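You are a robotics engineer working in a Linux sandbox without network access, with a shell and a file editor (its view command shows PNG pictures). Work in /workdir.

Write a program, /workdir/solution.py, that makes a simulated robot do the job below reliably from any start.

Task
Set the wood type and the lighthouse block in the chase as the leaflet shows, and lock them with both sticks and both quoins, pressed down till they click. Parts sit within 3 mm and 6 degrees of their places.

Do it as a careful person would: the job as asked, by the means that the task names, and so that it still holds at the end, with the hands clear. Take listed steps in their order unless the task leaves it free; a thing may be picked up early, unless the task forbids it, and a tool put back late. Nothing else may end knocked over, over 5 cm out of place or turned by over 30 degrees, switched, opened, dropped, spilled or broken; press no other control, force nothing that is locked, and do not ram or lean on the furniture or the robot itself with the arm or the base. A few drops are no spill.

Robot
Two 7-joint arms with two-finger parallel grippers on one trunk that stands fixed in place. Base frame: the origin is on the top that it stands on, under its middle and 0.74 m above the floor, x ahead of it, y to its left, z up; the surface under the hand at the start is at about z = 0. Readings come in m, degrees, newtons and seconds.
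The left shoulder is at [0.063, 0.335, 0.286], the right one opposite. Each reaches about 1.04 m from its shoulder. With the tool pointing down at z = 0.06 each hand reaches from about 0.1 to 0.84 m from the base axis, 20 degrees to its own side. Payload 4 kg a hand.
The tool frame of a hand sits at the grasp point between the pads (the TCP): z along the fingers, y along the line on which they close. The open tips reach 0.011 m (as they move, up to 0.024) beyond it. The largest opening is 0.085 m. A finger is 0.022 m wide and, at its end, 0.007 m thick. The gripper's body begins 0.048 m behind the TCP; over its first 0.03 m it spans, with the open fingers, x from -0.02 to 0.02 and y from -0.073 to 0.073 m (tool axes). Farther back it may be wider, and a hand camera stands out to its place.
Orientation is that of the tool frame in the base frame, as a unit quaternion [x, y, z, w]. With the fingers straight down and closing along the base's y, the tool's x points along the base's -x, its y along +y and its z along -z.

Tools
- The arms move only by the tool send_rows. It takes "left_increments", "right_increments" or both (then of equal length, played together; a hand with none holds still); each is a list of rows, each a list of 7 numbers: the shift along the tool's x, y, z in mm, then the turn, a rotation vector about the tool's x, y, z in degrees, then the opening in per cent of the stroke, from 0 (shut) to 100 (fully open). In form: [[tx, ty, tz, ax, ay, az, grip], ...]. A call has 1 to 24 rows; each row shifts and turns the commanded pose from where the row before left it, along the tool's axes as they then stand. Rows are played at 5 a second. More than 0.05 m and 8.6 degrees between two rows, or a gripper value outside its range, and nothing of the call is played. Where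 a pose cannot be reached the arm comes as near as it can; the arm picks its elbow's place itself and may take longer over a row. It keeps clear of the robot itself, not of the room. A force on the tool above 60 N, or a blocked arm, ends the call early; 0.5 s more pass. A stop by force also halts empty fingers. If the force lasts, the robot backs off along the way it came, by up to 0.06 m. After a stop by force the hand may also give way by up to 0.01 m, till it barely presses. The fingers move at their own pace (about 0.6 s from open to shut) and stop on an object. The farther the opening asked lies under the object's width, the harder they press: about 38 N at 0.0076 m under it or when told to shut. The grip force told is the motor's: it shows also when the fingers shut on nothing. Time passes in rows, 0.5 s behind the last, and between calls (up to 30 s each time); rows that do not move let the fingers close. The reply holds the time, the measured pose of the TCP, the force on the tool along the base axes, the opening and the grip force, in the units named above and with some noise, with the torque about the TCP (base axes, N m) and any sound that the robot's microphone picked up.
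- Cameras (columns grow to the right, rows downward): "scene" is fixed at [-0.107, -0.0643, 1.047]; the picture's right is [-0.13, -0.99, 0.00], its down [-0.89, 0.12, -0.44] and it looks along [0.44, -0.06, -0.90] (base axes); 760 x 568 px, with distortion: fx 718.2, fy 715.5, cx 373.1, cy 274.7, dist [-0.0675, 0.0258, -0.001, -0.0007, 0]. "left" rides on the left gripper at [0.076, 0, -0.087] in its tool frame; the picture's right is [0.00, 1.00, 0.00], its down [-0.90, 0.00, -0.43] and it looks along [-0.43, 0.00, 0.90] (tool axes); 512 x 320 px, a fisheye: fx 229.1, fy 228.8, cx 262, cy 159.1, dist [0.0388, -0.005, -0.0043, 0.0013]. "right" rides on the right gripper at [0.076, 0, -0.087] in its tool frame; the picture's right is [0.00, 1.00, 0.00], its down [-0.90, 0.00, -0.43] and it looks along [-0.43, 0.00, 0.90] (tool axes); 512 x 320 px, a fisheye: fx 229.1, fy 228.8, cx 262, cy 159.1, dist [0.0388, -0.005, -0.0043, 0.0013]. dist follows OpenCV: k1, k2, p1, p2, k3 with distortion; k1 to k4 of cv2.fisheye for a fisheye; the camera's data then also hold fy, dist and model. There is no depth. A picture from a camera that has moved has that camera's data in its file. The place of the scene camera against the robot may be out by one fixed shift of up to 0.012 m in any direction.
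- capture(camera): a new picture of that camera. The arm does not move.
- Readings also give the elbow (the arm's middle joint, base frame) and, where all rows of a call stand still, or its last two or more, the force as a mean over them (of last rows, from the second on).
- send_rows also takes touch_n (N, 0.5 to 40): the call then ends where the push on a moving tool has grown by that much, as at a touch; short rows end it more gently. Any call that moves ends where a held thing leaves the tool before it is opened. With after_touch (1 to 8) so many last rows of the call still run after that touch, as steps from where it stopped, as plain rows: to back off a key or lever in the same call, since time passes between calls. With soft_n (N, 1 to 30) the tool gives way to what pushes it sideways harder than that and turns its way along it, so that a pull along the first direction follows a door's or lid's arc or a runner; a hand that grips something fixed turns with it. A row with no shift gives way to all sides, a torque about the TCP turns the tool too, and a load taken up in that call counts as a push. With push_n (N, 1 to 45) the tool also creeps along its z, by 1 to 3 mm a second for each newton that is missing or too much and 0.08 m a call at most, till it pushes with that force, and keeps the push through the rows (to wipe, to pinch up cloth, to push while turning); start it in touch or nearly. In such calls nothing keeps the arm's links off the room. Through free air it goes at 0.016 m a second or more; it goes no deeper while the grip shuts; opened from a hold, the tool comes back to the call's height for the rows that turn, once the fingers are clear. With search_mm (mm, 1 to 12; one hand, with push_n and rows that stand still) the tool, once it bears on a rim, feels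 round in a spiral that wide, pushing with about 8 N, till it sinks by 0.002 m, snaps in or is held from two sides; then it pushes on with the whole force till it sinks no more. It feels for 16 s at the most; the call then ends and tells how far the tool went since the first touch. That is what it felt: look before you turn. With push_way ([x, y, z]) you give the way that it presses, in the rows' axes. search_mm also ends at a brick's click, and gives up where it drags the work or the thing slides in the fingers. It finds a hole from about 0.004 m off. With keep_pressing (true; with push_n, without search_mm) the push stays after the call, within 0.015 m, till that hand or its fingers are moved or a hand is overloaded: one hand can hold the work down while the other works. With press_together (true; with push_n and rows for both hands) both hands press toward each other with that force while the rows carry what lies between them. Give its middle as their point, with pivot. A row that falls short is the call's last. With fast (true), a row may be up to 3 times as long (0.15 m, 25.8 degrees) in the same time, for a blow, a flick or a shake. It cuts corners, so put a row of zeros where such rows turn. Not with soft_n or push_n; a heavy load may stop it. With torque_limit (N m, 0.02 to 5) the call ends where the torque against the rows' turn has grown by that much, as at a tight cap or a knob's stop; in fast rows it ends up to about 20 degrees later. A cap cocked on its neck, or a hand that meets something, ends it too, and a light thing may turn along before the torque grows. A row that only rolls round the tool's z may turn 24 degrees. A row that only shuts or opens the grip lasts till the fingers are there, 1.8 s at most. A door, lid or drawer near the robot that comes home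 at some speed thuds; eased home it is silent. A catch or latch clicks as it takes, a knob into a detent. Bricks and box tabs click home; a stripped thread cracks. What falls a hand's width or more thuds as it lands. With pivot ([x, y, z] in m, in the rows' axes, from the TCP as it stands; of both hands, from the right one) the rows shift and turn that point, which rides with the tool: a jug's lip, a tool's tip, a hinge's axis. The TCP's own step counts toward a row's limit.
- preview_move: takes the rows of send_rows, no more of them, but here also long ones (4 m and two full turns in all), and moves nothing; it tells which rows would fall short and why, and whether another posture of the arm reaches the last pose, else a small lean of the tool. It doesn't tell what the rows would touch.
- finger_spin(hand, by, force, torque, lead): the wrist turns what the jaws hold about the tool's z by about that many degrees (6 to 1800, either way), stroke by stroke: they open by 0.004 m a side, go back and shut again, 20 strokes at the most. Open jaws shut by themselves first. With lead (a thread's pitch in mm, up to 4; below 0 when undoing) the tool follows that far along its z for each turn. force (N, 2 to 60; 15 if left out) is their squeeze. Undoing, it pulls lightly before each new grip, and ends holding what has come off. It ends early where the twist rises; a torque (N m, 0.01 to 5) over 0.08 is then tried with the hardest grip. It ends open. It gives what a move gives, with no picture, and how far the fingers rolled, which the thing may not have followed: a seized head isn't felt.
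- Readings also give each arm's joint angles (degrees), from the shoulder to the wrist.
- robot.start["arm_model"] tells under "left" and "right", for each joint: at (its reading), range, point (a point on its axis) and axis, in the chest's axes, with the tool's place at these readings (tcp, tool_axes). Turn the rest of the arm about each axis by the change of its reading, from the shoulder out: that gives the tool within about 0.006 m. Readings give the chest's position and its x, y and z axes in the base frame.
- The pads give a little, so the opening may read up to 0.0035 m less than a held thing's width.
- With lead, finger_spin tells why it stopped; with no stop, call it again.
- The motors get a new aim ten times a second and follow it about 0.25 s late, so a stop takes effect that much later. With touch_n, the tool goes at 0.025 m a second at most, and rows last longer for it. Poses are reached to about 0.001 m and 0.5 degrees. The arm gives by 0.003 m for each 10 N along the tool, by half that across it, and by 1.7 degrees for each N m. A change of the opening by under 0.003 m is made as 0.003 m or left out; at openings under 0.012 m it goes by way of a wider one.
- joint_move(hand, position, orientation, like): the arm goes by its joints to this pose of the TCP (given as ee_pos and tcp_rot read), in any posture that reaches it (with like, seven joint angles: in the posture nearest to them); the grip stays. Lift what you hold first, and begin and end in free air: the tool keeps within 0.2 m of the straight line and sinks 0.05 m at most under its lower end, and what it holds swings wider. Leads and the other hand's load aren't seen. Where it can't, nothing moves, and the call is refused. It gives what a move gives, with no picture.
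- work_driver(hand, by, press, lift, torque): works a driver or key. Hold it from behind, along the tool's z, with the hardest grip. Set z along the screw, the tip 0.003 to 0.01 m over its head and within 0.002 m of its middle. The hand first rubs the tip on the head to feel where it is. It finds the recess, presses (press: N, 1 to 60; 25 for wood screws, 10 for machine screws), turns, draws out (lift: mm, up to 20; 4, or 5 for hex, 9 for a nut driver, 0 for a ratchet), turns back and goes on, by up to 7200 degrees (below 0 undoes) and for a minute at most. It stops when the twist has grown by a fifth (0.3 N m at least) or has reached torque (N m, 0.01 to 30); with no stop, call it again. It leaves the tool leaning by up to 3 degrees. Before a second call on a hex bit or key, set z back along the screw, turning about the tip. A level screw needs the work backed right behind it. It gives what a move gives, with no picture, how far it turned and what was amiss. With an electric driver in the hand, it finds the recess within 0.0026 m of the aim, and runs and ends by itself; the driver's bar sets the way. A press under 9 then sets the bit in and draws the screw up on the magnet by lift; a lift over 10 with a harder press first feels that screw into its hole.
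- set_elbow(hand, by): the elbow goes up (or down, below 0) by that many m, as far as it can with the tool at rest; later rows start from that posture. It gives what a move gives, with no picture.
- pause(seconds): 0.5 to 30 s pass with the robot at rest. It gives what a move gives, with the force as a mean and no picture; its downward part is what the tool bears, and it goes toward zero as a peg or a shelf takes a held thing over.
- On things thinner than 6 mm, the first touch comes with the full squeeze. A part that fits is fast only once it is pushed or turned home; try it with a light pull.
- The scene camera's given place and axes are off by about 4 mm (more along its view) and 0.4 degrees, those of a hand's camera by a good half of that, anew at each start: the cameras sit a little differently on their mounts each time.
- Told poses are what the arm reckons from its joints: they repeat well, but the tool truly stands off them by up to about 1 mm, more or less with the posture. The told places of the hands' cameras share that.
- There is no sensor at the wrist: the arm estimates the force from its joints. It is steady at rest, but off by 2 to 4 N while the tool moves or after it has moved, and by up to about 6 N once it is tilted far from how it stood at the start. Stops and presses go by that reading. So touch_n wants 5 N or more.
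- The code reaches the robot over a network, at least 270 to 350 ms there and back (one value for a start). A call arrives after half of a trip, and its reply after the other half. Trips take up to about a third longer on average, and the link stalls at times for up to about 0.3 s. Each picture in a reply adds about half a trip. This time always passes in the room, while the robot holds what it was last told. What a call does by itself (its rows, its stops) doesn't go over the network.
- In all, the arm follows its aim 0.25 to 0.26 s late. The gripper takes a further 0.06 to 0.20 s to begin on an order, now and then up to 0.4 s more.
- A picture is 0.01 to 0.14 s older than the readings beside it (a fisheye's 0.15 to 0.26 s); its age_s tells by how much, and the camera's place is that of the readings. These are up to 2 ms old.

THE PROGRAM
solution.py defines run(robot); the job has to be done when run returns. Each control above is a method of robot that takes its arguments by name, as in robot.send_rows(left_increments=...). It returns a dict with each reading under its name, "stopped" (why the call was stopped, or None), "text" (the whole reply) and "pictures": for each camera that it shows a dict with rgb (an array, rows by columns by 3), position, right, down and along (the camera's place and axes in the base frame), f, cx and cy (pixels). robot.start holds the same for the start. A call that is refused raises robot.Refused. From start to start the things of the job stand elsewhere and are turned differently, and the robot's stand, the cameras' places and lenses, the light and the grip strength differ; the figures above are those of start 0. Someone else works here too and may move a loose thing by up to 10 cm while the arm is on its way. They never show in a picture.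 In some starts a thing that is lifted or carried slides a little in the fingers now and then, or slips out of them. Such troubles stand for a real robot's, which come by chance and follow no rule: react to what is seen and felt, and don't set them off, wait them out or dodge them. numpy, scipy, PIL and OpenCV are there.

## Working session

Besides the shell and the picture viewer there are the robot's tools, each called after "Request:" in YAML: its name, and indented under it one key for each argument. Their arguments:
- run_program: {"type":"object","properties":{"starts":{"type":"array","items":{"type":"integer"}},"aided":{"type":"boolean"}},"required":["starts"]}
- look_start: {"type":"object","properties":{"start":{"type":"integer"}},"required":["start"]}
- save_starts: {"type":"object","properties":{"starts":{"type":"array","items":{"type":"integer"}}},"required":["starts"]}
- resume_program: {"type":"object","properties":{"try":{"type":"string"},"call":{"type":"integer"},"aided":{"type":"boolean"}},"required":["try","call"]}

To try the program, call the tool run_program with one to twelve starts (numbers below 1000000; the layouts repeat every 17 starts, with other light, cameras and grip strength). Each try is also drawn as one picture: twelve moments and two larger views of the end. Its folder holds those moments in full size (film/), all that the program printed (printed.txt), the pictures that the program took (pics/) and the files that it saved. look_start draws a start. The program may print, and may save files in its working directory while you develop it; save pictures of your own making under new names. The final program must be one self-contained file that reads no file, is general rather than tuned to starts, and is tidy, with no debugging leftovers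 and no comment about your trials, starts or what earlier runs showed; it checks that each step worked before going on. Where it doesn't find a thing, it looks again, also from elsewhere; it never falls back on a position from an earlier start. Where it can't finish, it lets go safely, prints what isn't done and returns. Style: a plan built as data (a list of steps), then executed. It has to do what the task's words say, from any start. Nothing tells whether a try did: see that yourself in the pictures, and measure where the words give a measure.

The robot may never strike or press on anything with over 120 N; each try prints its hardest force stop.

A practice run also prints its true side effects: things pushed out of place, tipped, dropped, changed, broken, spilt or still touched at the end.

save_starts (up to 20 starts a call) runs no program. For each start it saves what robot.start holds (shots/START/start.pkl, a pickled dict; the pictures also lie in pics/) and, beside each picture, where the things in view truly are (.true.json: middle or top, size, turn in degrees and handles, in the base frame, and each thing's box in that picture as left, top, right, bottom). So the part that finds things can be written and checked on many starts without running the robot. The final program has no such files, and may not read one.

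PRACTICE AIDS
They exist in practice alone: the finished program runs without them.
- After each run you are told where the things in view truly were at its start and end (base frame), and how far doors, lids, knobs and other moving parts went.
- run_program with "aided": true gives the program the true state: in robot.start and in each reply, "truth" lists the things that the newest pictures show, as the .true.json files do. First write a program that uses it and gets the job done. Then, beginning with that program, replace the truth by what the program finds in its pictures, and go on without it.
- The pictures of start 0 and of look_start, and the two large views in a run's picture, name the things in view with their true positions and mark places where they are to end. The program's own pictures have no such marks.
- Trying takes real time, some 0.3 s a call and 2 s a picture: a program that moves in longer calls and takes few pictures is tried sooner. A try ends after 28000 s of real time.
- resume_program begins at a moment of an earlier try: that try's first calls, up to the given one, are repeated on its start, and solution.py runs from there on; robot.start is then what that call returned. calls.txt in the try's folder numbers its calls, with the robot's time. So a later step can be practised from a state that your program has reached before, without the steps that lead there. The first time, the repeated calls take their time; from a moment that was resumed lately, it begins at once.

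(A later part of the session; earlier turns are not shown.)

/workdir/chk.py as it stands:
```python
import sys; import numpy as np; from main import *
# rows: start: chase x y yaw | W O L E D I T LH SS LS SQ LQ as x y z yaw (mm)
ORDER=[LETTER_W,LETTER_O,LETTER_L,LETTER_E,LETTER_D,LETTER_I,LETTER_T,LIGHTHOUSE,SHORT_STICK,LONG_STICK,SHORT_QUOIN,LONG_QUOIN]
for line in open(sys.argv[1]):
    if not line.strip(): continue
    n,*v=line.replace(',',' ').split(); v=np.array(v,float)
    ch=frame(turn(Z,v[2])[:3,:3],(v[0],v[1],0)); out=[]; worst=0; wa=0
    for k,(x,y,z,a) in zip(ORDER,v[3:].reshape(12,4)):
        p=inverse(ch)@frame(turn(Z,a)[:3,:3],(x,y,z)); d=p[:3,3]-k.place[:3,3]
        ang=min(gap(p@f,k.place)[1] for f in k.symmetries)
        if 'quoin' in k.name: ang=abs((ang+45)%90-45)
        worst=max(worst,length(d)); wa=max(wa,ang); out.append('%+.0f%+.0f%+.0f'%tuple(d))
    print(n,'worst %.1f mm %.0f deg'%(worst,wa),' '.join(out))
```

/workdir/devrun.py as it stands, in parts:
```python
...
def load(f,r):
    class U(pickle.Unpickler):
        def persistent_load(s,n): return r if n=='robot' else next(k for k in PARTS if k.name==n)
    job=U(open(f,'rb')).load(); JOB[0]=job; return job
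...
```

Request:
run_program:
  starts: [204,207,209,211,213,215,216,217,219,220]

```text
start 204: the program ran to its end; ended at 1158 s after 434 calls; force stops 0; side effects: none; picture: runs/024_start204/film.png
truly, at the start (base frame, m): iron chase middle [0.345, -0.117, 0.01], turned -105.0 degrees; letter w block middle [0.284, 0.27, 0.021], turned -59.0 degrees; letter o block middle [0.388, 0.138, 0.021], turned -91.0 degrees; letter l block middle [0.443, 0.176, 0.021], turned 26.0 degrees; letter e block middle [0.471, 0.269, 0.012], turned 67.0 degrees; letter d block middle [0.35, 0.288, 0.021], turned 153.0 degrees; letter i block middle [0.206, 0.164, 0.021], turned -169.0 degrees; letter t block middle [0.258, 0.127, 0.021], turned -75.0 degrees; lighthouse block middle [0.4, -0.338, 0.021], turned 90.0 degrees; short stick middle [0.417, -0.507, 0.019], turned 118.0 degrees; long stick middle [0.286, -0.496, 0.019], turned -38.0 degrees; short quoin middle [0.43, -0.416, 0.016], turned -101.0 degrees; long quoin middle [0.297, -0.321, 0.016], turned -104.0 degrees; forme leaflet middle [0.588, -0.147, 0.133], turned -89.0 degrees; furniture board middle [0.34, -0.4, 0.005], turned -90.0 degrees; type board middle [0.322, 0.185, 0.005], turned -85.0 degrees
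truly, at the end (base frame, m): iron chase middle [0.345, -0.117, 0.01], turned -105.0 degrees; letter w block middle [0.397, -0.06, 0.018], turned -105.0 degrees; letter o block middle [0.388, -0.095, 0.018], turned 75.0 degrees; letter l block middle [0.381, -0.12, 0.018], turned -105.0 degrees; letter e block middle [0.357, -0.041, 0.018], turned -105.0 degrees; letter d block middle [0.35, -0.066, 0.018], turned -105.0 degrees; letter i block middle [0.344, -0.087, 0.018], turned 75.0 degrees; letter t block middle [0.339, -0.107, 0.018], turned -105.0 degrees; lighthouse block middle [0.349, -0.152, 0.018], turned -105.0 degrees; short stick middle [0.34, -0.186, 0.016], turned -15.0 degrees; long stick middle [0.309, -0.101, 0.016], turned 75.0 degrees; short quoin middle [0.336, -0.202, 0.017], turned -105.0 degrees; long quoin middle [0.297, -0.091, 0.017], turned 75.0 degrees; blue t-shirt middle [0.331, 0.438, 0.032], its own corners (two of the hem, then the upper outer ends) [[0.335, 0.359, 0.001], [0.327, 0.431, 0.001], [0.429, 0.487, 0.001], [0.254, 0.383, 0.001]], the middle of its top edge [0.353, 0.522, 0.005], 21% lying open; yellow cloth middle [0.327, -0.725, 0.021], its own corners [[0.269, -0.7, 0.001], [0.299, -0.81, 0.001], [0.358, -0.815, 0.001], [0.422, -0.613, 0.002]], 27% lying open; furniture board middle [0.34, -0.4, 0.005], turned -90.0 degrees
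The forme is set and locked.

start 207: the program ran to its end; ended at 1286 s after 490 calls; force stops 0; side effects: none; picture: runs/024_start207/film.png
truly, at the start (base frame, m): iron chase middle [0.291, -0.076, 0.01], turned -173.0 degrees; letter w block middle [0.417, 0.202, 0.021], turned 65.0 degrees; letter o block middle [0.27, 0.394, 0.017], turned 63.0 degrees; letter l block middle [0.342, 0.374, 0.021], turned 79.0 degrees; letter e block middle [0.232, 0.309, 0.021], turned 135.0 degrees; letter d block middle [0.426, 0.392, 0.018], turned -133.0 degrees; letter i block middle [0.248, 0.163, 0.021], turned -69.0 degrees; letter t block middle [0.208, 0.243, 0.021], turned -168.0 degrees; lighthouse block middle [0.4, -0.238, 0.021], turned 90.0 degrees; short stick middle [0.487, -0.394, 0.007], turned -104.0 degrees; long stick middle [0.238, -0.221, 0.019], turned 165.0 degrees; short quoin middle [0.297, -0.418, 0.013], turned -90.0 degrees; long quoin middle [0.316, -0.339, 0.016], turned -67.0 degrees; forme leaflet middle [0.595, 0.004, 0.133], turned -93.0 degrees; furniture board middle [0.34, -0.3, 0.005], turned -90.0 degrees; yellow cloth middle [0.327, -0.625, 0.021], its own corners [[0.269, -0.6, 0.001], [0.299, -0.71, 0.001], [0.358, -0.715, 0.001], [0.422, -0.513, 0.002]], 27% lying open
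truly, at the end (base frame, m): iron chase middle [0.291, -0.076, 0.01], turned -173.0 degrees; letter w block middle [0.363, -0.103, 0.018], turned -173.0 degrees; letter o block middle [0.328, -0.107, 0.018], turned -173.0 degrees; letter l block middle [0.302, -0.11, 0.018], turned -174.0 degrees; letter e block middle [0.366, -0.059, 0.018], turned -173.0 degrees; letter d block middle [0.34, -0.062, 0.018], turned -173.0 degrees; letter i block middle [0.319, -0.064, 0.018], turned 7.0 degrees; letter t block middle [0.299, -0.066, 0.018], turned -173.0 degrees; lighthouse block middle [0.26, -0.093, 0.018], turned -174.0 degrees; short stick middle [0.225, -0.097, 0.016], turned 96.0 degrees; long stick middle [0.293, -0.037, 0.016], turned -174.0 degrees; short quoin middle [0.209, -0.099, 0.017], turned 7.0 degrees; long quoin middle [0.298, -0.022, 0.017], turned -173.0 degrees; blue t-shirt middle [0.331, 0.538, 0.032], its own corners (two of the hem, then the upper outer ends) [[0.335, 0.459, 0.001], [0.327, 0.531, 0.001], [0.429, 0.587, 0.001], [0.254, 0.483, 0.001]], the middle of its top edge [0.353, 0.622, 0.005], 21% lying open; yellow cloth middle [0.327, -0.625, 0.021], its own corners [[0.269, -0.6, 0.001], [0.299, -0.71, 0.001], [0.358, -0.715, 0.001], [0.422, -0.513, 0.002]], 27% lying open; furniture board middle [0.34, -0.3, 0.005], turned -90.0 degrees
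Setback: the fingers did not close on the short stick.
The forme is set and locked.

start 209: the program ran to its end; ended at 1557 s after 566 calls; force stops 0; side effects: none; picture: runs/024_start209/film.png
truly, at the start (base frame, m): iron chase middle [0.245, -0.197, 0.01], turned 12.0 degrees; letter w block middle [0.408, 0.152, 0.02], turned 37.0 degrees; letter o block middle [0.212, 0.249, 0.021], turned 121.0 degrees; letter l block middle [0.316, 0.208, 0.021], turned -95.0 degrees; letter e block middle [0.177, 0.059, 0.021], turned 145.0 degrees; letter d block middle [0.333, 0.159, 0.021], turned 2.0 degrees; letter i block middle [0.124, 0.239, 0.007], turned 153.0 degrees; letter t block middle [0.163, 0.172, 0.021], turned -116.0 degrees; lighthouse block middle [0.35, -0.388, 0.021], turned 90.0 degrees; short stick middle [0.142, -0.429, 0.007], turned -80.0 degrees; long stick middle [0.417, -0.472, 0.018], turned -27.0 degrees; short quoin middle [0.224, -0.506, 0.016], turned -21.0 degrees; long quoin middle [0.242, -0.362, 0.016], turned 128.0 degrees; forme leaflet middle [0.532, -0.165, 0.133], turned -90.0 degrees; furniture board middle [0.29, -0.45, 0.005], turned -90.0 degrees; yellow cloth middle [0.277, -0.775, 0.021], its own corners [[0.219, -0.75, 0.001], [0.249, -0.86, 0.001], [0.308, -0.865, 0.001], [0.372, -0.663, 0.002]], 27% lying open
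truly, at the end (base frame, m): iron chase middle [0.245, -0.197, 0.01], turned 12.0 degrees; letter w block middle [0.171, -0.176, 0.018], turned 12.0 degrees; letter o block middle [0.205, -0.169, 0.018], turned 12.0 degrees; letter l block middle [0.231, -0.164, 0.018], turned 12.0 degrees; letter e block middle [0.172, -0.221, 0.018], turned 12.0 degrees; letter d block middle [0.198, -0.216, 0.018], turned 12.0 degrees; letter i block middle [0.218, -0.211, 0.018], turned 12.0 degrees; letter t block middle [0.238, -0.207, 0.018], turned 12.0 degrees; lighthouse block middle [0.275, -0.177, 0.018], turned 12.0 degrees; short stick middle [0.309, -0.17, 0.016], turned -78.0 degrees; long stick middle [0.247, -0.236, 0.016], turned -168.0 degrees; short quoin middle [0.324, -0.167, 0.017], turned 12.0 degrees; long quoin middle [0.243, -0.251, 0.017], turned -168.0 degrees; furniture board middle [0.29, -0.45, 0.005], turned -90.0 degrees; blue t-shirt middle [0.281, 0.388, 0.032], its own corners (two of the hem, then the upper outer ends) [[0.285, 0.309, 0.001], [0.277, 0.381, 0.001], [0.379, 0.437, 0.001], [0.204, 0.333, 0.001]], the middle of its top edge [0.303, 0.472, 0.005], 21% lying open; yellow cloth middle [0.277, -0.775, 0.021], its own corners [[0.219, -0.75, 0.001], [0.249, -0.86, 0.001], [0.308, -0.865, 0.001], [0.372, -0.663, 0.002]], 27% lying open
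Setback: the letter I does not seem to lie as it did.
The forme is set and locked.

start 211: the program ran to its end; ended at 1532 s after 551 calls; force stops 0; side effects: none; picture: runs/024_start211/film.png
truly, at the start (base frame, m): iron chase middle [0.283, -0.186, 0.01], turned -98.0 degrees; letter w block middle [0.244, 0.135, 0.021], turned -107.0 degrees; letter o block middle [0.368, 0.15, 0.021], turned -103.0 degrees; letter l block middle [0.162, 0.148, 0.021], turned 109.0 degrees; letter e block middle [0.158, 0.203, 0.021], turned -161.0 degrees; letter d block middle [0.229, 0.006, 0.017], turned 104.0 degrees; letter i block middle [0.221, 0.228, 0.021], turned 122.0 degrees; letter t block middle [0.114, 0.04, 0.013], turned 1.0 degrees; lighthouse block middle [0.35, -0.388, 0.021], turned 90.0 degrees; short stick middle [0.364, -0.497, 0.019], turned -116.0 degrees; long stick middle [0.207, -0.517, 0.019], turned 108.0 degrees; short quoin middle [0.43, -0.511, 0.007], turned -177.0 degrees; long quoin middle [0.251, -0.341, 0.016], turned 173.0 degrees; forme leaflet middle [0.545, -0.176, 0.133], turned -89.0 degrees; furniture board middle [0.29, -0.45, 0.005], turned -90.0 degrees; yellow cloth middle [0.277, -0.775, 0.021], its own corners [[0.219, -0.75, 0.001], [0.249, -0.86, 0.001], [0.308, -0.865, 0.001], [0.372, -0.662, 0.002]], 27% lying open
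truly, at the end (base frame, m): iron chase middle [0.208, -0.15, 0.01], turned -98.0 degrees; letter w block middle [0.253, -0.088, 0.018], turned -98.0 degrees; letter o block middle [0.248, -0.123, 0.018], turned 82.0 degrees; letter l block middle [0.244, -0.149, 0.018], turned -98.0 degrees; letter e block middle [0.211, -0.073, 0.018], turned -98.0 degrees; letter d block middle [0.207, -0.099, 0.018], turned -98.0 degrees; letter i block middle [0.204, -0.12, 0.018], turned -98.0 degrees; letter t block middle [0.201, -0.141, 0.018], turned -98.0 degrees; lighthouse block middle [0.217, -0.185, 0.018], turned -98.0 degrees; short stick middle [0.212, -0.22, 0.016], turned 172.0 degrees; long stick middle [0.172, -0.139, 0.016], turned -99.0 degrees; short quoin middle [0.209, -0.235, 0.017], turned 82.0 degrees; long quoin middle [0.158, -0.13, 0.017], turned 82.0 degrees; furniture board middle [0.29, -0.451, 0.005], turned -90.0 degrees; blue t-shirt middle [0.281, 0.388, 0.032], its own corners (two of the hem, then the upper outer ends) [[0.285, 0.309, 0.001], [0.277, 0.381, 0.001], [0.379, 0.437, 0.001], [0.204, 0.333, 0.001]], the middle of its top edge [0.303, 0.472, 0.005], 21% lying open; yellow cloth middle [0.277, -0.775, 0.021], its own corners [[0.219, -0.75, 0.001], [0.249, -0.86, 0.001], [0.308, -0.865, 0.001], [0.372, -0.662, 0.002]], 27% lying open
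Setback: the chase does not match the pictures.
The forme is set and locked.

start 213: the program ran to its end; ended at 1292 s after 488 calls; force stops 0; side effects: none; picture: runs/024_start213/film.png
truly, at the start (base frame, m): iron chase middle [0.253, -0.095, 0.01], turned -102.0 degrees; letter w block middle [0.276, 0.206, 0.021], turned -7.0 degrees; letter o block middle [0.256, 0.32, 0.021], turned 21.0 degrees; letter l block middle [0.234, 0.131, 0.021], turned -16.0 degrees; letter e block middle [0.133, 0.111, 0.015], turned -161.0 degrees; letter d block middle [0.403, 0.322, 0.019], turned 133.0 degrees; letter i block middle [0.334, 0.244, 0.021], turned 6.0 degrees; letter t block middle [0.196, 0.329, 0.021], turned 67.0 degrees; lighthouse block middle [0.363, -0.293, 0.021], turned 0.0 degrees; short stick middle [0.42, -0.377, 0.018], turned 167.0 degrees; long stick middle [0.2, -0.35, 0.019], turned -90.0 degrees; short quoin middle [0.282, -0.442, 0.016], turned 129.0 degrees; long quoin middle [0.28, -0.379, 0.016], turned 30.0 degrees; forme leaflet middle [0.559, -0.104, 0.133], turned -98.0 degrees; furniture board middle [0.29, -0.35, 0.005], turned -90.0 degrees; type board middle [0.27, 0.23, 0.005], turned -90.0 degrees
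truly, at the end (base frame, m): iron chase middle [0.253, -0.093, 0.01], turned -102.0 degrees; letter w block middle [0.302, -0.034, 0.018], turned -102.0 degrees; letter o block middle [0.295, -0.069, 0.018], turned -102.0 degrees; letter l block middle [0.289, -0.094, 0.018], turned -102.0 degrees; letter e block middle [0.261, -0.017, 0.018], turned -102.0 degrees; letter d block middle [0.255, -0.043, 0.018], turned -102.0 degrees; letter i block middle [0.251, -0.063, 0.018], turned -102.0 degrees; letter t block middle [0.247, -0.083, 0.018], turned -102.0 degrees; lighthouse block middle [0.26, -0.129, 0.018], turned -102.0 degrees; short stick middle [0.252, -0.163, 0.016], turned -12.0 degrees; long stick middle [0.217, -0.08, 0.016], turned 78.0 degrees; short quoin middle [0.249, -0.178, 0.017], turned -102.0 degrees; long quoin middle [0.204, -0.07, 0.017], turned 78.0 degrees; blue t-shirt middle [0.281, 0.488, 0.032], its own corners (two of the hem, then the upper outer ends) [[0.285, 0.409, 0.001], [0.277, 0.481, 0.001], [0.379, 0.537, 0.001], [0.204, 0.433, 0.001]], the middle of its top edge [0.303, 0.572, 0.005], 21% lying open; yellow cloth middle [0.277, -0.675, 0.021], its own corners [[0.219, -0.65, 0.001], [0.249, -0.76, 0.001], [0.308, -0.765, 0.001], [0.372, -0.563, 0.002]], 27% lying open; furniture board middle [0.29, -0.35, 0.005], turned -90.0 degrees
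Setback: the right arm was stopped: stopped in row 8 (right hand): the held thing left the tool; the commanded pose is now the measured one.
Setback: something is in the way of the left hand.
Setback: the right arm was stopped: stopped in row 24 (right hand): the held thing left the tool; the commanded pose is now the measured one.
The forme is set and locked.

start 215: the program ran to its end; ended at 1466 s after 567 calls; force stops 0; side effects: none; picture: runs/024_start215/film.png
truly, at the start (base frame, m): iron chase middle [0.3, -0.15, 0.01], turned -90.0 degrees; letter w block middle [0.238, 0.201, 0.021], turned -124.0 degrees; letter o block middle [0.182, 0.127, 0.017], turned -165.0 degrees; letter l block middle [0.245, 0.061, 0.021], turned 149.0 degrees; letter e block middle [0.339, 0.179, 0.021], turned -11.0 degrees; letter d block middle [0.343, 0.25, 0.021], turned -20.0 degrees; letter i block middle [0.396, 0.178, 0.021], turned 120.0 degrees; letter t block middle [0.394, 0.268, 0.021], turned -174.0 degrees; lighthouse block middle [0.348, -0.393, 0.021], turned -128.0 degrees; short stick middle [0.451, -0.509, 0.019], turned 119.0 degrees; long stick middle [0.214, -0.425, 0.018], turned -139.0 degrees; short quoin middle [0.326, -0.509, 0.016], turned -97.0 degrees; long quoin middle [0.413, -0.264, 0.007], turned -39.0 degrees; forme leaflet middle [0.604, -0.112, 0.133], turned -91.0 degrees; furniture board middle [0.34, -0.4, 0.005], turned -90.0 degrees; yellow cloth middle [0.327, -0.725, 0.021], its own corners [[0.269, -0.7, 0.001], [0.299, -0.81, 0.001], [0.358, -0.815, 0.001], [0.422, -0.613, 0.002]], 27% lying open
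truly, at the end (base frame, m): iron chase middle [0.3, -0.15, 0.01], turned -90.0 degrees; letter w block middle [0.336, -0.082, 0.018], turned -90.0 degrees; letter o block middle [0.336, -0.117, 0.018], turned 90.0 degrees; letter l block middle [0.335, -0.144, 0.018], turned -90.0 degrees; letter e block middle [0.292, -0.073, 0.018], turned -90.0 degrees; letter d block middle [0.292, -0.1, 0.018], turned -90.0 degrees; letter i block middle [0.291, -0.121, 0.018], turned -90.0 degrees; letter t block middle [0.291, -0.142, 0.018], turned -90.0 degrees; lighthouse block middle [0.313, -0.183, 0.018], turned -90.0 degrees; short stick middle [0.313, -0.218, 0.016], turned 180.0 degrees; long stick middle [0.262, -0.144, 0.016], turned -90.0 degrees; short quoin middle [0.313, -0.234, 0.017], turned 90.0 degrees; long quoin middle [0.247, -0.137, 0.017], turned 90.0 degrees; yellow cloth middle [0.327, -0.725, 0.021], its own corners [[0.269, -0.7, 0.001], [0.299, -0.81, 0.001], [0.358, -0.815, 0.001], [0.422, -0.613, 0.002]], 27% lying open; blue t-shirt middle [0.331, 0.438, 0.032], its own corners (two of the hem, then the upper outer ends) [[0.335, 0.359, 0.001], [0.327, 0.431, 0.001], [0.429, 0.487, 0.001], [0.254, 0.383, 0.001]], the middle of its top edge [0.353, 0.522, 0.005], 21% lying open; furniture board middle [0.34, -0.4, 0.005], turned -90.0 degrees
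Setback: the long stick or the chase has shifted.
Setback: something is in the way of the left hand.
Setback: the long stick or the chase has shifted.
Setback: the long stick or the chase has shifted.
Setback: the long stick or the chase has shifted.
Setback: the left arm was stopped: stopped in row 4 (left hand): the held thing left the tool; the commanded pose is now the measured one.
Setback: the long stick does not seem to lie as it did.
Setback: the long stick or the chase has shifted.
The forme is set and locked.

start 216: the program ran to its end; ended at 1179 s after 450 calls; force stops 0; side effects: none; picture: runs/024_start216/film.png
truly, at the start (base frame, m): iron chase middle [0.265, -0.11, 0.01], turned -5.0 degrees; letter w block middle [0.279, 0.267, 0.021], turned 178.0 degrees; letter o block middle [0.247, 0.19, 0.021], turned -178.0 degrees; letter l block middle [0.217, 0.134, 0.021], turned -104.0 degrees; letter e block middle [0.172, 0.302, 0.021], turned 120.0 degrees; letter d block middle [0.383, 0.334, 0.021], turned 175.0 degrees; letter i block middle [0.389, 0.171, 0.021], turned -16.0 degrees; letter t block middle [0.131, 0.193, 0.016], turned 8.0 degrees; lighthouse block middle [0.358, -0.271, 0.021], turned -179.0 degrees; short stick middle [0.424, -0.478, 0.007], turned -128.0 degrees; long stick middle [0.206, -0.29, 0.019], turned 91.0 degrees; short quoin middle [0.371, -0.369, 0.016], turned 98.0 degrees; long quoin middle [0.256, -0.272, 0.016], turned 134.0 degrees; forme leaflet middle [0.562, -0.036, 0.133], turned -80.0 degrees; furniture board middle [0.29, -0.35, 0.005], turned -90.0 degrees; type board middle [0.27, 0.23, 0.005], turned -90.0 degrees
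truly, at the end (base frame, m): iron chase middle [0.265, -0.11, 0.01], turned -5.0 degrees; letter w block middle [0.2, -0.068, 0.018], turned -5.0 degrees; letter o block middle [0.236, -0.071, 0.018], turned 175.0 degrees; letter l block middle [0.262, -0.074, 0.018], turned -5.0 degrees; letter e block middle [0.188, -0.111, 0.018], turned -5.0 degrees; letter d block middle [0.214, -0.113, 0.018], turned -5.0 degrees; letter i block middle [0.235, -0.115, 0.018], turned 175.0 degrees; letter t block middle [0.256, -0.117, 0.018], turned -5.0 degrees; lighthouse block middle [0.299, -0.1, 0.018], turned -6.0 degrees; short stick middle [0.334, -0.103, 0.016], turned -96.0 degrees; long stick middle [0.255, -0.147, 0.016], turned -6.0 degrees; short quoin middle [0.35, -0.104, 0.017], turned -5.0 degrees; long quoin middle [0.247, -0.161, 0.017], turned -5.0 degrees; blue t-shirt middle [0.281, 0.488, 0.032], its own corners (two of the hem, then the upper outer ends) [[0.285, 0.409, 0.001], [0.277, 0.481, 0.001], [0.379, 0.537, 0.001], [0.204, 0.433, 0.001]], the middle of its top edge [0.303, 0.572, 0.005], 21% lying open; yellow cloth middle [0.277, -0.675, 0.021], its own corners [[0.219, -0.65, 0.001], [0.249, -0.76, 0.001], [0.308, -0.765, 0.001], [0.372, -0.563, 0.002]], 27% lying open; furniture board middle [0.29, -0.35, 0.005], turned -90.0 degrees
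Setback: the right arm was stopped: the arm fell short.
Setback: the right arm was stopped: the arm fell short.
Setback: the right arm was stopped: the arm fell short.
Setback: the right arm was stopped: the arm fell short.
Setback: the right arm was stopped: the arm fell short.
The forme is set and locked.

start 217: the program ran to its end; ended at 1177 s after 431 calls; force stops 0; side effects: none; picture: runs/024_start217/film.png
truly, at the start (base frame, m): iron chase middle [0.258, -0.076, 0.01], turned 172.0 degrees; letter w block middle [0.197, 0.278, 0.021], turned 2.0 degrees; letter o block middle [0.305, 0.334, 0.021], turned -173.0 degrees; letter l block middle [0.379, 0.176, 0.021], turned 105.0 degrees; letter e block middle [0.282, 0.176, 0.021], turned 38.0 degrees; letter d block middle [0.137, 0.154, 0.016], turned 85.0 degrees; letter i block middle [0.201, 0.107, 0.019], turned -7.0 degrees; letter t block middle [0.219, 0.175, 0.021], turned 88.0 degrees; lighthouse block middle [0.25, -0.289, 0.021], turned 102.0 degrees; short stick middle [0.419, -0.443, 0.01], turned -101.0 degrees; long stick middle [0.175, -0.351, 0.019], turned -95.0 degrees; short quoin middle [0.206, -0.427, 0.016], turned 160.0 degrees; long quoin middle [0.282, -0.389, 0.016], turned 141.0 degrees; forme leaflet middle [0.553, -0.081, 0.133], turned -94.0 degrees; type board middle [0.277, 0.231, 0.005], turned -84.0 degrees; furniture board middle [0.264, -0.358, 0.005], turned -95.0 degrees
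truly, at the end (base frame, m): iron chase middle [0.259, -0.076, 0.01], turned 172.0 degrees; letter w block middle [0.321, -0.12, 0.018], turned 172.0 degrees; letter o block middle [0.286, -0.115, 0.018], turned -8.0 degrees; letter l block middle [0.26, -0.111, 0.018], turned 172.0 degrees; letter e block middle [0.336, -0.078, 0.018], turned 172.0 degrees; letter d block middle [0.309, -0.074, 0.018], turned 172.0 degrees; letter i block middle [0.288, -0.071, 0.018], turned -8.0 degrees; letter t block middle [0.268, -0.068, 0.018], turned 172.0 degrees; lighthouse block middle [0.224, -0.084, 0.018], turned 172.0 degrees; short stick middle [0.189, -0.079, 0.016], turned 82.0 degrees; long stick middle [0.27, -0.039, 0.016], turned -8.0 degrees; short quoin middle [0.173, -0.077, 0.017], turned 172.0 degrees; long quoin middle [0.279, -0.025, 0.017], turned 172.0 degrees; blue t-shirt middle [0.281, 0.488, 0.032], its own corners (two of the hem, then the upper outer ends) [[0.285, 0.409, 0.001], [0.277, 0.481, 0.001], [0.379, 0.537, 0.001], [0.204, 0.433, 0.001]], the middle of its top edge [0.303, 0.572, 0.005], 21% lying open; yellow cloth middle [0.277, -0.675, 0.021], its own corners [[0.219, -0.65, 0.001], [0.249, -0.76, 0.001], [0.308, -0.765, 0.001], [0.372, -0.563, 0.002]], 27% lying open; furniture board middle [0.264, -0.358, 0.005], turned -95.0 degrees
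truly, parts that move: brown mailer left inner wall turns from 90 (shut) to 0 (open) degrees: 0 at the start, 0 to 0 on the way, 0 at the end
Setback: the right arm was stopped: stopped in row 1 (right hand): the held thing left the tool; the commanded pose is now the measured one.
The forme is set and locked.

start 219: the program ran to its end; ended at 1277 s after 462 calls; force stops 0; side effects: none; picture: runs/024_start219/film.png
truly, at the start (base frame, m): iron chase middle [0.319, -0.189, 0.01], turned -129.0 degrees; letter w block middle [0.404, 0.236, 0.021], turned 72.0 degrees; letter o block middle [0.442, 0.082, 0.021], turned -61.0 degrees; letter l block middle [0.237, 0.242, 0.021], turned 145.0 degrees; letter e block middle [0.214, 0.001, 0.012], turned -98.0 degrees; letter d block middle [0.186, 0.133, 0.017], turned 55.0 degrees; letter i block middle [0.348, 0.151, 0.021], turned 130.0 degrees; letter t block middle [0.261, 0.152, 0.021], turned -166.0 degrees; lighthouse block middle [0.412, -0.407, 0.021], turned 130.0 degrees; short stick middle [0.443, -0.577, 0.007], turned 2.0 degrees; long stick middle [0.255, -0.523, 0.019], turned 62.0 degrees; short quoin middle [0.351, -0.573, 0.013], turned -73.0 degrees; long quoin middle [0.318, -0.359, 0.016], turned 83.0 degrees; forme leaflet middle [0.613, -0.18, 0.133], turned -86.0 degrees; furniture board middle [0.34, -0.45, 0.005], turned -90.0 degrees; type board middle [0.325, 0.152, 0.005], turned -83.0 degrees
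truly, at the end (base frame, m): iron chase middle [0.319, -0.189, 0.01], turned -129.0 degrees; letter w block middle [0.39, -0.159, 0.018], turned -129.0 degrees; letter o block middle [0.368, -0.186, 0.018], turned 51.0 degrees; letter l block middle [0.351, -0.207, 0.018], turned -129.0 degrees; letter e block middle [0.361, -0.125, 0.018], turned -129.0 degrees; letter d block middle [0.345, -0.145, 0.018], turned -129.0 degrees; letter i block middle [0.331, -0.161, 0.018], turned -129.0 degrees; letter t block middle [0.318, -0.177, 0.018], turned -129.0 degrees; lighthouse block middle [0.309, -0.223, 0.018], turned -129.0 degrees; short stick middle [0.287, -0.25, 0.016], turned -39.0 degrees; long stick middle [0.294, -0.16, 0.016], turned -130.0 degrees; short quoin middle [0.277, -0.263, 0.017], turned 51.0 degrees; long quoin middle [0.287, -0.146, 0.017], turned -130.0 degrees; furniture board middle [0.34, -0.45, 0.005], turned -90.0 degrees; yellow cloth middle [0.327, -0.775, 0.021], its own corners [[0.269, -0.75, 0.001], [0.299, -0.86, 0.001], [0.358, -0.865, 0.001], [0.422, -0.663, 0.002]], 27% lying open; blue t-shirt middle [0.331, 0.388, 0.032], its own corners (two of the hem, then the upper outer ends) [[0.335, 0.309, 0.001], [0.327, 0.381, 0.001], [0.429, 0.437, 0.001], [0.254, 0.333, 0.001]], the middle of its top edge [0.353, 0.472, 0.005], 21% lying open
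The forme is set and locked.

start 220: the program ran to its end; ended at 1185 s after 435 calls; force stops 0; side effects: none; picture: runs/024_start220/film.png
truly, at the start (base frame, m): iron chase middle [0.236, -0.074, 0.01], turned -8.0 degrees; letter w block middle [0.387, 0.249, 0.021], turned 165.0 degrees; letter o block middle [0.207, 0.233, 0.021], turned -165.0 degrees; letter l block middle [0.342, 0.17, 0.021], turned -54.0 degrees; letter e block middle [0.155, 0.352, 0.016], turned -56.0 degrees; letter d block middle [0.265, 0.324, 0.021], turned 173.0 degrees; letter i block middle [0.228, 0.116, 0.021], turned 5.0 degrees; letter t block middle [0.153, 0.16, 0.021], turned 44.0 degrees; lighthouse block middle [0.303, -0.378, 0.021], turned -83.0 degrees; short stick middle [0.406, -0.378, 0.019], turned 136.0 degrees; long stick middle [0.202, -0.244, 0.018], turned -156.0 degrees; short quoin middle [0.271, -0.451, 0.016], turned 88.0 degrees; long quoin middle [0.354, -0.192, 0.007], turned 172.0 degrees; forme leaflet middle [0.555, -0.101, 0.133], turned -81.0 degrees; furniture board middle [0.286, -0.355, 0.005], turned -89.0 degrees
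truly, at the end (base frame, m): iron chase middle [0.236, -0.074, 0.01], turned -8.0 degrees; letter w block middle [0.173, -0.029, 0.018], turned -8.0 degrees; letter o block middle [0.208, -0.034, 0.018], turned 172.0 degrees; letter l block middle [0.234, -0.038, 0.018], turned -8.0 degrees; letter e block middle [0.159, -0.072, 0.018], turned -8.0 degrees; letter d block middle [0.185, -0.075, 0.018], turned -8.0 degrees; letter i block middle [0.206, -0.078, 0.018], turned -8.0 degrees; letter t block middle [0.227, -0.081, 0.018], turned -8.0 degrees; lighthouse block middle [0.271, -0.065, 0.018], turned -8.0 degrees; short stick middle [0.305, -0.07, 0.016], turned 82.0 degrees; long stick middle [0.225, -0.111, 0.016], turned 172.0 degrees; short quoin middle [0.321, -0.072, 0.017], turned -8.0 degrees; long quoin middle [0.216, -0.124, 0.017], turned 172.0 degrees; blue t-shirt middle [0.281, 0.488, 0.032], its own corners (two of the hem, then the upper outer ends) [[0.285, 0.409, 0.001], [0.277, 0.481, 0.001], [0.379, 0.537, 0.001], [0.204, 0.433, 0.001]], the middle of its top edge [0.303, 0.572, 0.005], 21% lying open; yellow cloth middle [0.277, -0.675, 0.021], its own corners [[0.219, -0.65, 0.001], [0.249, -0.76, 0.001], [0.308, -0.765, 0.001], [0.372, -0.563, 0.002]], 27% lying open; furniture board middle [0.286, -0.355, 0.005], turned -89.0 degrees
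The forme is set and locked.
```

```bash
cd /workdir; cat > e024.txt <<'E'
204 345 -117 -105  397 -60 18 -105  388 -95 18 75  381 -120 18 -105  357 -41 18 -105  350 -66 18 -105  344 -87 18 75  339 -107 18 -105  349 -152 18 -105  340 -186 16 -15  309 -101 16 75  336 -202 17 -105  297 -91 17 75
207 291 -76 -173  363 -103 18 -173  328 -107 18 -173  302 -110 18 -174  366 -59 18 -173  340 -62 18 -173  319 -64 18 7  299 -66 18 -173  260 -93 18 -174  225 -97 16 96  293 -37 16 -174  209 -99 17 7  298 -22 17 -173
209 245 -197 12  171 -176 18 12  205 -169 18 12  231 -164 18 12  172 -221 18 12  198 -216 18 12  218 -211 18 12  238 -207 18 12  275 -177 18 12  309 -170 16 -78  247 -236 16 -168  324 -167 17 12  243 -251 17 -168
211 208 -150 -98  253 -88 18 -98  248 -123 18 82  244 -149 18 -98  211 -73 18 -98  207 -99 18 -98  204 -120 18 -98  201 -141 18 -98  217 -185 18 -98  212 -220 16 172  172 -139 16 -99  209 -235 17 82  158 -130 17 82
213 253 -93 -102  302 -34 18 -102  295 -69 18 -102  289 -94 18 -102  261 -17 18 -102  255 -43 18 -102  251 -63 18 -102  247 -83 18 -102  260 -129 18 -102  252 -163 16 -12  217 -80 16 78  249 -178 17 -102  204 -70 17 78
215 300 -150 -90  336 -82 18 -90  336 -117 18 90  335 -144 18 -90  292 -73 18 -90  292 -100 18 -90  291 -121 18 -90  291 -142 18 -90  313 -183 18 -90  313 -218 16 180  262 -144 16 -90  313 -234 17 90  247 -137 17 90
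216 265 -110 -5  200 -68 18 -5  236 -71 18 175  262 -74 18 -5  188 -111 18 -5  214 -113 18 -5  235 -115 18 175  256 -117 18 -5  299 -100 18 -6  334 -103 16 -96  255 -147 16 -6  350 -104 17 -5  247 -161 17 -5
217 259 -76 172  321 -120 18 172  286 -115 18 -8  260 -111 18 172  336 -78 18 172  309 -74 18 172  288 -71 18 -8  268 -68 18 172  224 -84 18 172  189 -79 16 82  270 -39 16 -8  173 -77 17 172  279 -25 17 172
219 319 -189 -129  390 -159 18 -129  368 -186 18 51  351 -207 18 -129  361 -125 18 -129  345 -145 18 -129  331 -161 18 -129  318 -177 18 -129  309 -223 18 -129  287 -250 16 -39  294 -160 16 -130  277 -263 17 51  287 -146 17 -130
220 236 -74 -8  173 -29 18 -8  208 -34 18 172  234 -38 18 -8  159 -72 18 -8  185 -75 18 -8  206 -78 18 -8  227 -81 18 -8  271 -65 18 -8  305 -70 16 82  225 -111 16 172  321 -72 17 -8  216 -124 17 172
E
python chk.py e024.txt | cut -c1-24
cat > tl.py <<'E'
import json,glob,sys
run,a,b=sys.argv[1],int(sys.argv[2]),int(sys.argv[3])
C=[l.split() for l in open('/workdir/runs/%s/calls.txt'%run)]
P=iter(sorted(f for f in glob.glob('/workdir/runs/%s/pics/*.json'%run) if '/000_' not in f))
t=0;line=''
for n,tt,_,k in C:
    n=int(n);tt=float(tt)
    if k=='capture':
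        f=next(P); j=json.load(open(f))
        if a<=n<=b: print(line,'|',n,f.split('/')[-1][:5],*[round(x*1000) for x in j['position']],'/',*[round(x,1) for x in j['along']])
        line=''
    else: line+=' %.0f%s'%(tt-t,'J' if k=='joint_move' else '')
    t=tt
E
python tl.py 024_start215 265 440
```

```text
204 worst 1.8 mm 0 deg -
207 worst 1.8 mm 1 deg +
209 worst 1.6 mm 0 deg +
211 worst 1.2 mm 1 deg +
213 worst 1.2 mm 0 deg +
215 worst 1.8 mm 0 deg +
216 worst 1.7 mm 1 deg -
217 worst 1.3 mm 0 deg +
219 worst 2.2 mm 1 deg +
220 worst 2.0 mm 0 deg -
 2 2 6 3 4 1 1 2 2 6 3 3J 6 1 | 277 321_l 372 162 231 / -0.1 -0.0 -1.0
 5 | 279 323_l 275 75 190 / 0.2 0.4 -0.9
 4 1 2 6 3 | 285 329_l 256 -73 180 / 0.0 -0.4 -0.9
 2 2 2 2 2 6 4 6 | 294 339_r 304 -191 232 / -0.1 0.0 -1.0
 6 | 296 341_r 147 -164 227 / 0.6 -0.0 -0.8
 6 3J 6 4 | 301 347_l 258 -240 200 / -0.0 0.4 -0.9
 4 1 2 2 | 306 352_l 257 -224 181 / -0.0 0.4 -0.9
 2 2 4 4 1 1 2 2 | 315 361_l 333 105 234 / -0.3 0.3 -0.9
 3 | 317 363_l 348 93 189 / -0.3 0.3 -0.9
 4 1 2 4 | 322 369_l 254 -224 180 / 0.0 0.4 -0.9
 2 2 4 4 1 2 2 2 | 331 378_l 390 108 236 / -0.3 0.3 -0.9
 3 | 333 380_l 408 92 190 / -0.3 0.3 -0.9
 4 1 2 4 | 338 385_l 255 -223 180 / 0.0 0.4 -0.9
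 2 2 4 3 1 1 1 2 2 | 348 396_l 391 106 233 / -0.3 0.3 -0.9
 3 | 350 398_l 409 91 189 / -0.3 0.3 -0.9
 4 2 2 2 2 3 | 357 405_l 405 140 232 / -0.4 -0.0 -0.9
 7 3 | 360 408_l 259 62 212 / 0.5 0.4 -0.8
 10 | 362 410_l 478 22 83 / -0.7 0.6 -0.3
 2 4 | 365 414_l 351 77 233 / -0.1 0.4 -0.9
 5 | 367 416_l 458 36 122 / -0.6 0.5 -0.6
 4 2 2 6 2 4 1 1 2 6 2 2J 4 | 381 430_r 349 -385 317 / -0.1 -0.2 -1.0
 7 | 383 433_r 484 -488 157 / -0.7 0.6 -0.3
 4 1 2 6 4 1 2 2 2 | 393 443_r 382 -326 232 / -0.0 -0.1 -1.0
 7 3 | 396 446_r 389 -314 190 / -0.2 -0.4 -0.9
 4 2 2 3 | 401 451_r 256 -73 181 / -0.0 -0.4 -0.9
 2 2 4 4 1 1 2 2 6 3 5 | 413 464_l 321 214 230 / -0.0 -0.1 -1.0
 5 2J 7 4 | 418 469_r 333 226 187 / -0.2 -0.4 -0.9
 4 1 2 4 | 423 474_r 256 -72 179 / 0.0 -0.4 -0.9
```

```bash
cd /workdir && cmp solution.py bak024/main.py && echo same && wc solution.py && python -m py_compile solution.py && echo compiles && grep -nE "open\(|pickle|imwrite|truth|\.save\(|import os|start [0-9]|trial" solution.py | head -20; head -40 solution.py
```

```text
same
  2152  12781 107138 solution.py
compiles
788:            trials = [moved(pose, side * 5 * ray) for side in (-1, 0, 1)]
791:                trials += [pose @ turn(np.eye(3)[axis], side * angle) for side in (-1, 1)]
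794:                trials.append(pose @ turn(X, 180))
795:                tries += self.resting(kind, trials[-1])
796:            best = best_first(tries + [self.sight(kind, trial) for trial in trials])[0]
"""Set wood type and a lighthouse block in a chase and lock the forme with sticks and quoins.

Lengths are in millimetres, angles in degrees, poses are 4 x 4 matrices in the base frame.
"""
import itertools
from contextlib import contextmanager, suppress
from dataclasses import dataclass, field, replace
from functools import cache, cached_property

import cv2
import numpy as np
from scipy import fft, ndimage
from scipy.spatial.transform import Rotation


# ---------------------------------------------------------------------------------------------
# Geometry
# ---------------------------------------------------------------------------------------------

X, Y, Z = np.eye(3)


def frame(rotation=None, origin=(0, 0, 0)):
    pose = np.eye(4)
    if rotation is not None:
        pose[:3, :3] = rotation
    pose[:3, 3] = origin
    return pose


def shift(x=0.0, y=0.0, z=0.0):
    return frame(None, (x, y, z))


def rotation_of(vector):
    """Rotation matrix of a rotation vector given in radians."""
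    return cv2.Rodrigues(np.asarray(vector, float))[0]


def vector_of(rotation):
```

```bash
cd /workdir && ls -d */024_start* 024_start* 2>/dev/null; for d in $(find . -maxdepth 3 -type d -name '024_start*' | sort); do echo "== $d"; cat $d/printed.txt | cut -c1-170 | head -30; done; python chk.py e024.txt | tail -15
```

```text
runs/024_start204
runs/024_start207
runs/024_start209
runs/024_start211
runs/024_start213
runs/024_start215
runs/024_start216
runs/024_start217
runs/024_start219
runs/024_start220
== ./runs/024_start204
The forme is set and locked.
== ./runs/024_start207
Setback: the fingers did not close on the short stick.
The forme is set and locked.
== ./runs/024_start209
Setback: the letter I does not seem to lie as it did.
The forme is set and locked.
== ./runs/024_start211
Setback: the chase does not match the pictures.
The forme is set and locked.
== ./runs/024_start213
Setback: the right arm was stopped: stopped in row 8 (right hand): the held thing left the tool; the commanded pose is now the measured one.
Setback: something is in the way of the left hand.
Setback: the right arm was stopped: stopped in row 24 (right hand): the held thing left the tool; the commanded pose is now the measured one.
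The forme is set and locked.
== ./runs/024_start215
Setback: the long stick or the chase has shifted.
Setback: something is in the way of the left hand.
Setback: the long stick or the chase has shifted.
Setback: the long stick or the chase has shifted.
Setback: the long stick or the chase has shifted.
Setback: the left arm was stopped: stopped in row 4 (left hand): the held thing left the tool; the commanded pose is now the measured one.
Setback: the long stick does not seem to lie as it did.
Setback: the long stick or the chase has shifted.
The forme is set and locked.
== ./runs/024_start216
Setback: the right arm was stopped: the arm fell short.
Setback: the right arm was stopped: the arm fell short.
Setback: the right arm was stopped: the arm fell short.
Setback: the right arm was stopped: the arm fell short.
Setback: the right arm was stopped: the arm fell short.
The forme is set and locked.
== ./runs/024_start217
Setback: the right arm was stopped: stopped in row 1 (right hand): the held thing left the tool; the commanded pose is now the measured one.
The forme is set and locked.
== ./runs/024_start219
The forme is set and locked.
== ./runs/024_start220
The forme is set and locked.
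204 worst 1.8 mm 0 deg -0+0+0 +0+1+0 -0+0+0 -0+1+0 -1+0+0 -0+0+0 -0+0+0 -1-0+0 -2-0+0 -0-1+0 +1-0-0 +0-1-0
207 worst 1.8 mm 1 deg +0+0+0 -0-0+0 -0-0+0 -0+1+0 -1+1+0 -1+0+0 -1-0+0 -1-0+0 -2-0+0 -1-0+0 +0-1+0 -1-0+0
209 worst 1.6 mm 0 deg +0+1+0 -1+0+0 -1-0+0 -0+1+0 -0-0+0 -1+1+0 -1+0+0 -0+0+0 -1-0+0 -0-0+0 -0-1+0 -0-0+0
211 worst 1.2 mm 1 deg +1+1+0 +0+1+0 +0+0+0 -0+1+0 -1+1+0 -1+1+0 +0+1+0 -0+0+0 -1+1+0 +0+1+0 +0-1+0 +0+0+0
213 worst 1.2 mm 0 deg +0+0+0 +1+1+0 -0+0+0 +0+1+0 +0+0+0 -0+1+0 -0+1+0 +0+1+0 -1+0+0 +1+0+0 +0+0+0 +1-0+0
215 worst 1.8 mm 0 deg +0+1+0 -0+1+0 +0-0+0 -1+1+0 -0+1+0 -0-0+0 +0-0+0 -1-0+0 -2-0+0 +0+0+0 +0-0+0 -0-1+0
216 worst 1.7 mm 1 deg -0+1+0 +1+1+0 +0+0+0 -0+1+0 -1+1+0 -1+1+0 -0+1+0 -1-0+0 -2-0+0 -1+1+0 +0-0+0 -1+0+0
217 worst 1.3 mm 0 deg +1-0+0 +1-0+0 +0-1+0 -0+0+0 +1-0+0 +1-0+0 +0-0+0 -0-1+0 -1-0+0 +0+0+0 +1-1+0 +0-1+0
219 worst 2.2 mm 1 deg +0+1+0 -0+1+0 +0+1+0 +0+1+0 -1+1+0 -1+1+0 -1+0+0 -1+0+0 -2+0+0 -1+1+0 +0+0+0 -0+0+0
220 worst 2.0 mm 0 deg -0+0+0 -0+0+0 -1+0+0 -0+0+0 -1+1+0 -1+1+0 +0+1+0 -0+0+0 -2+0+0 +0+0+0 +0+0+0 +0+0+0
```

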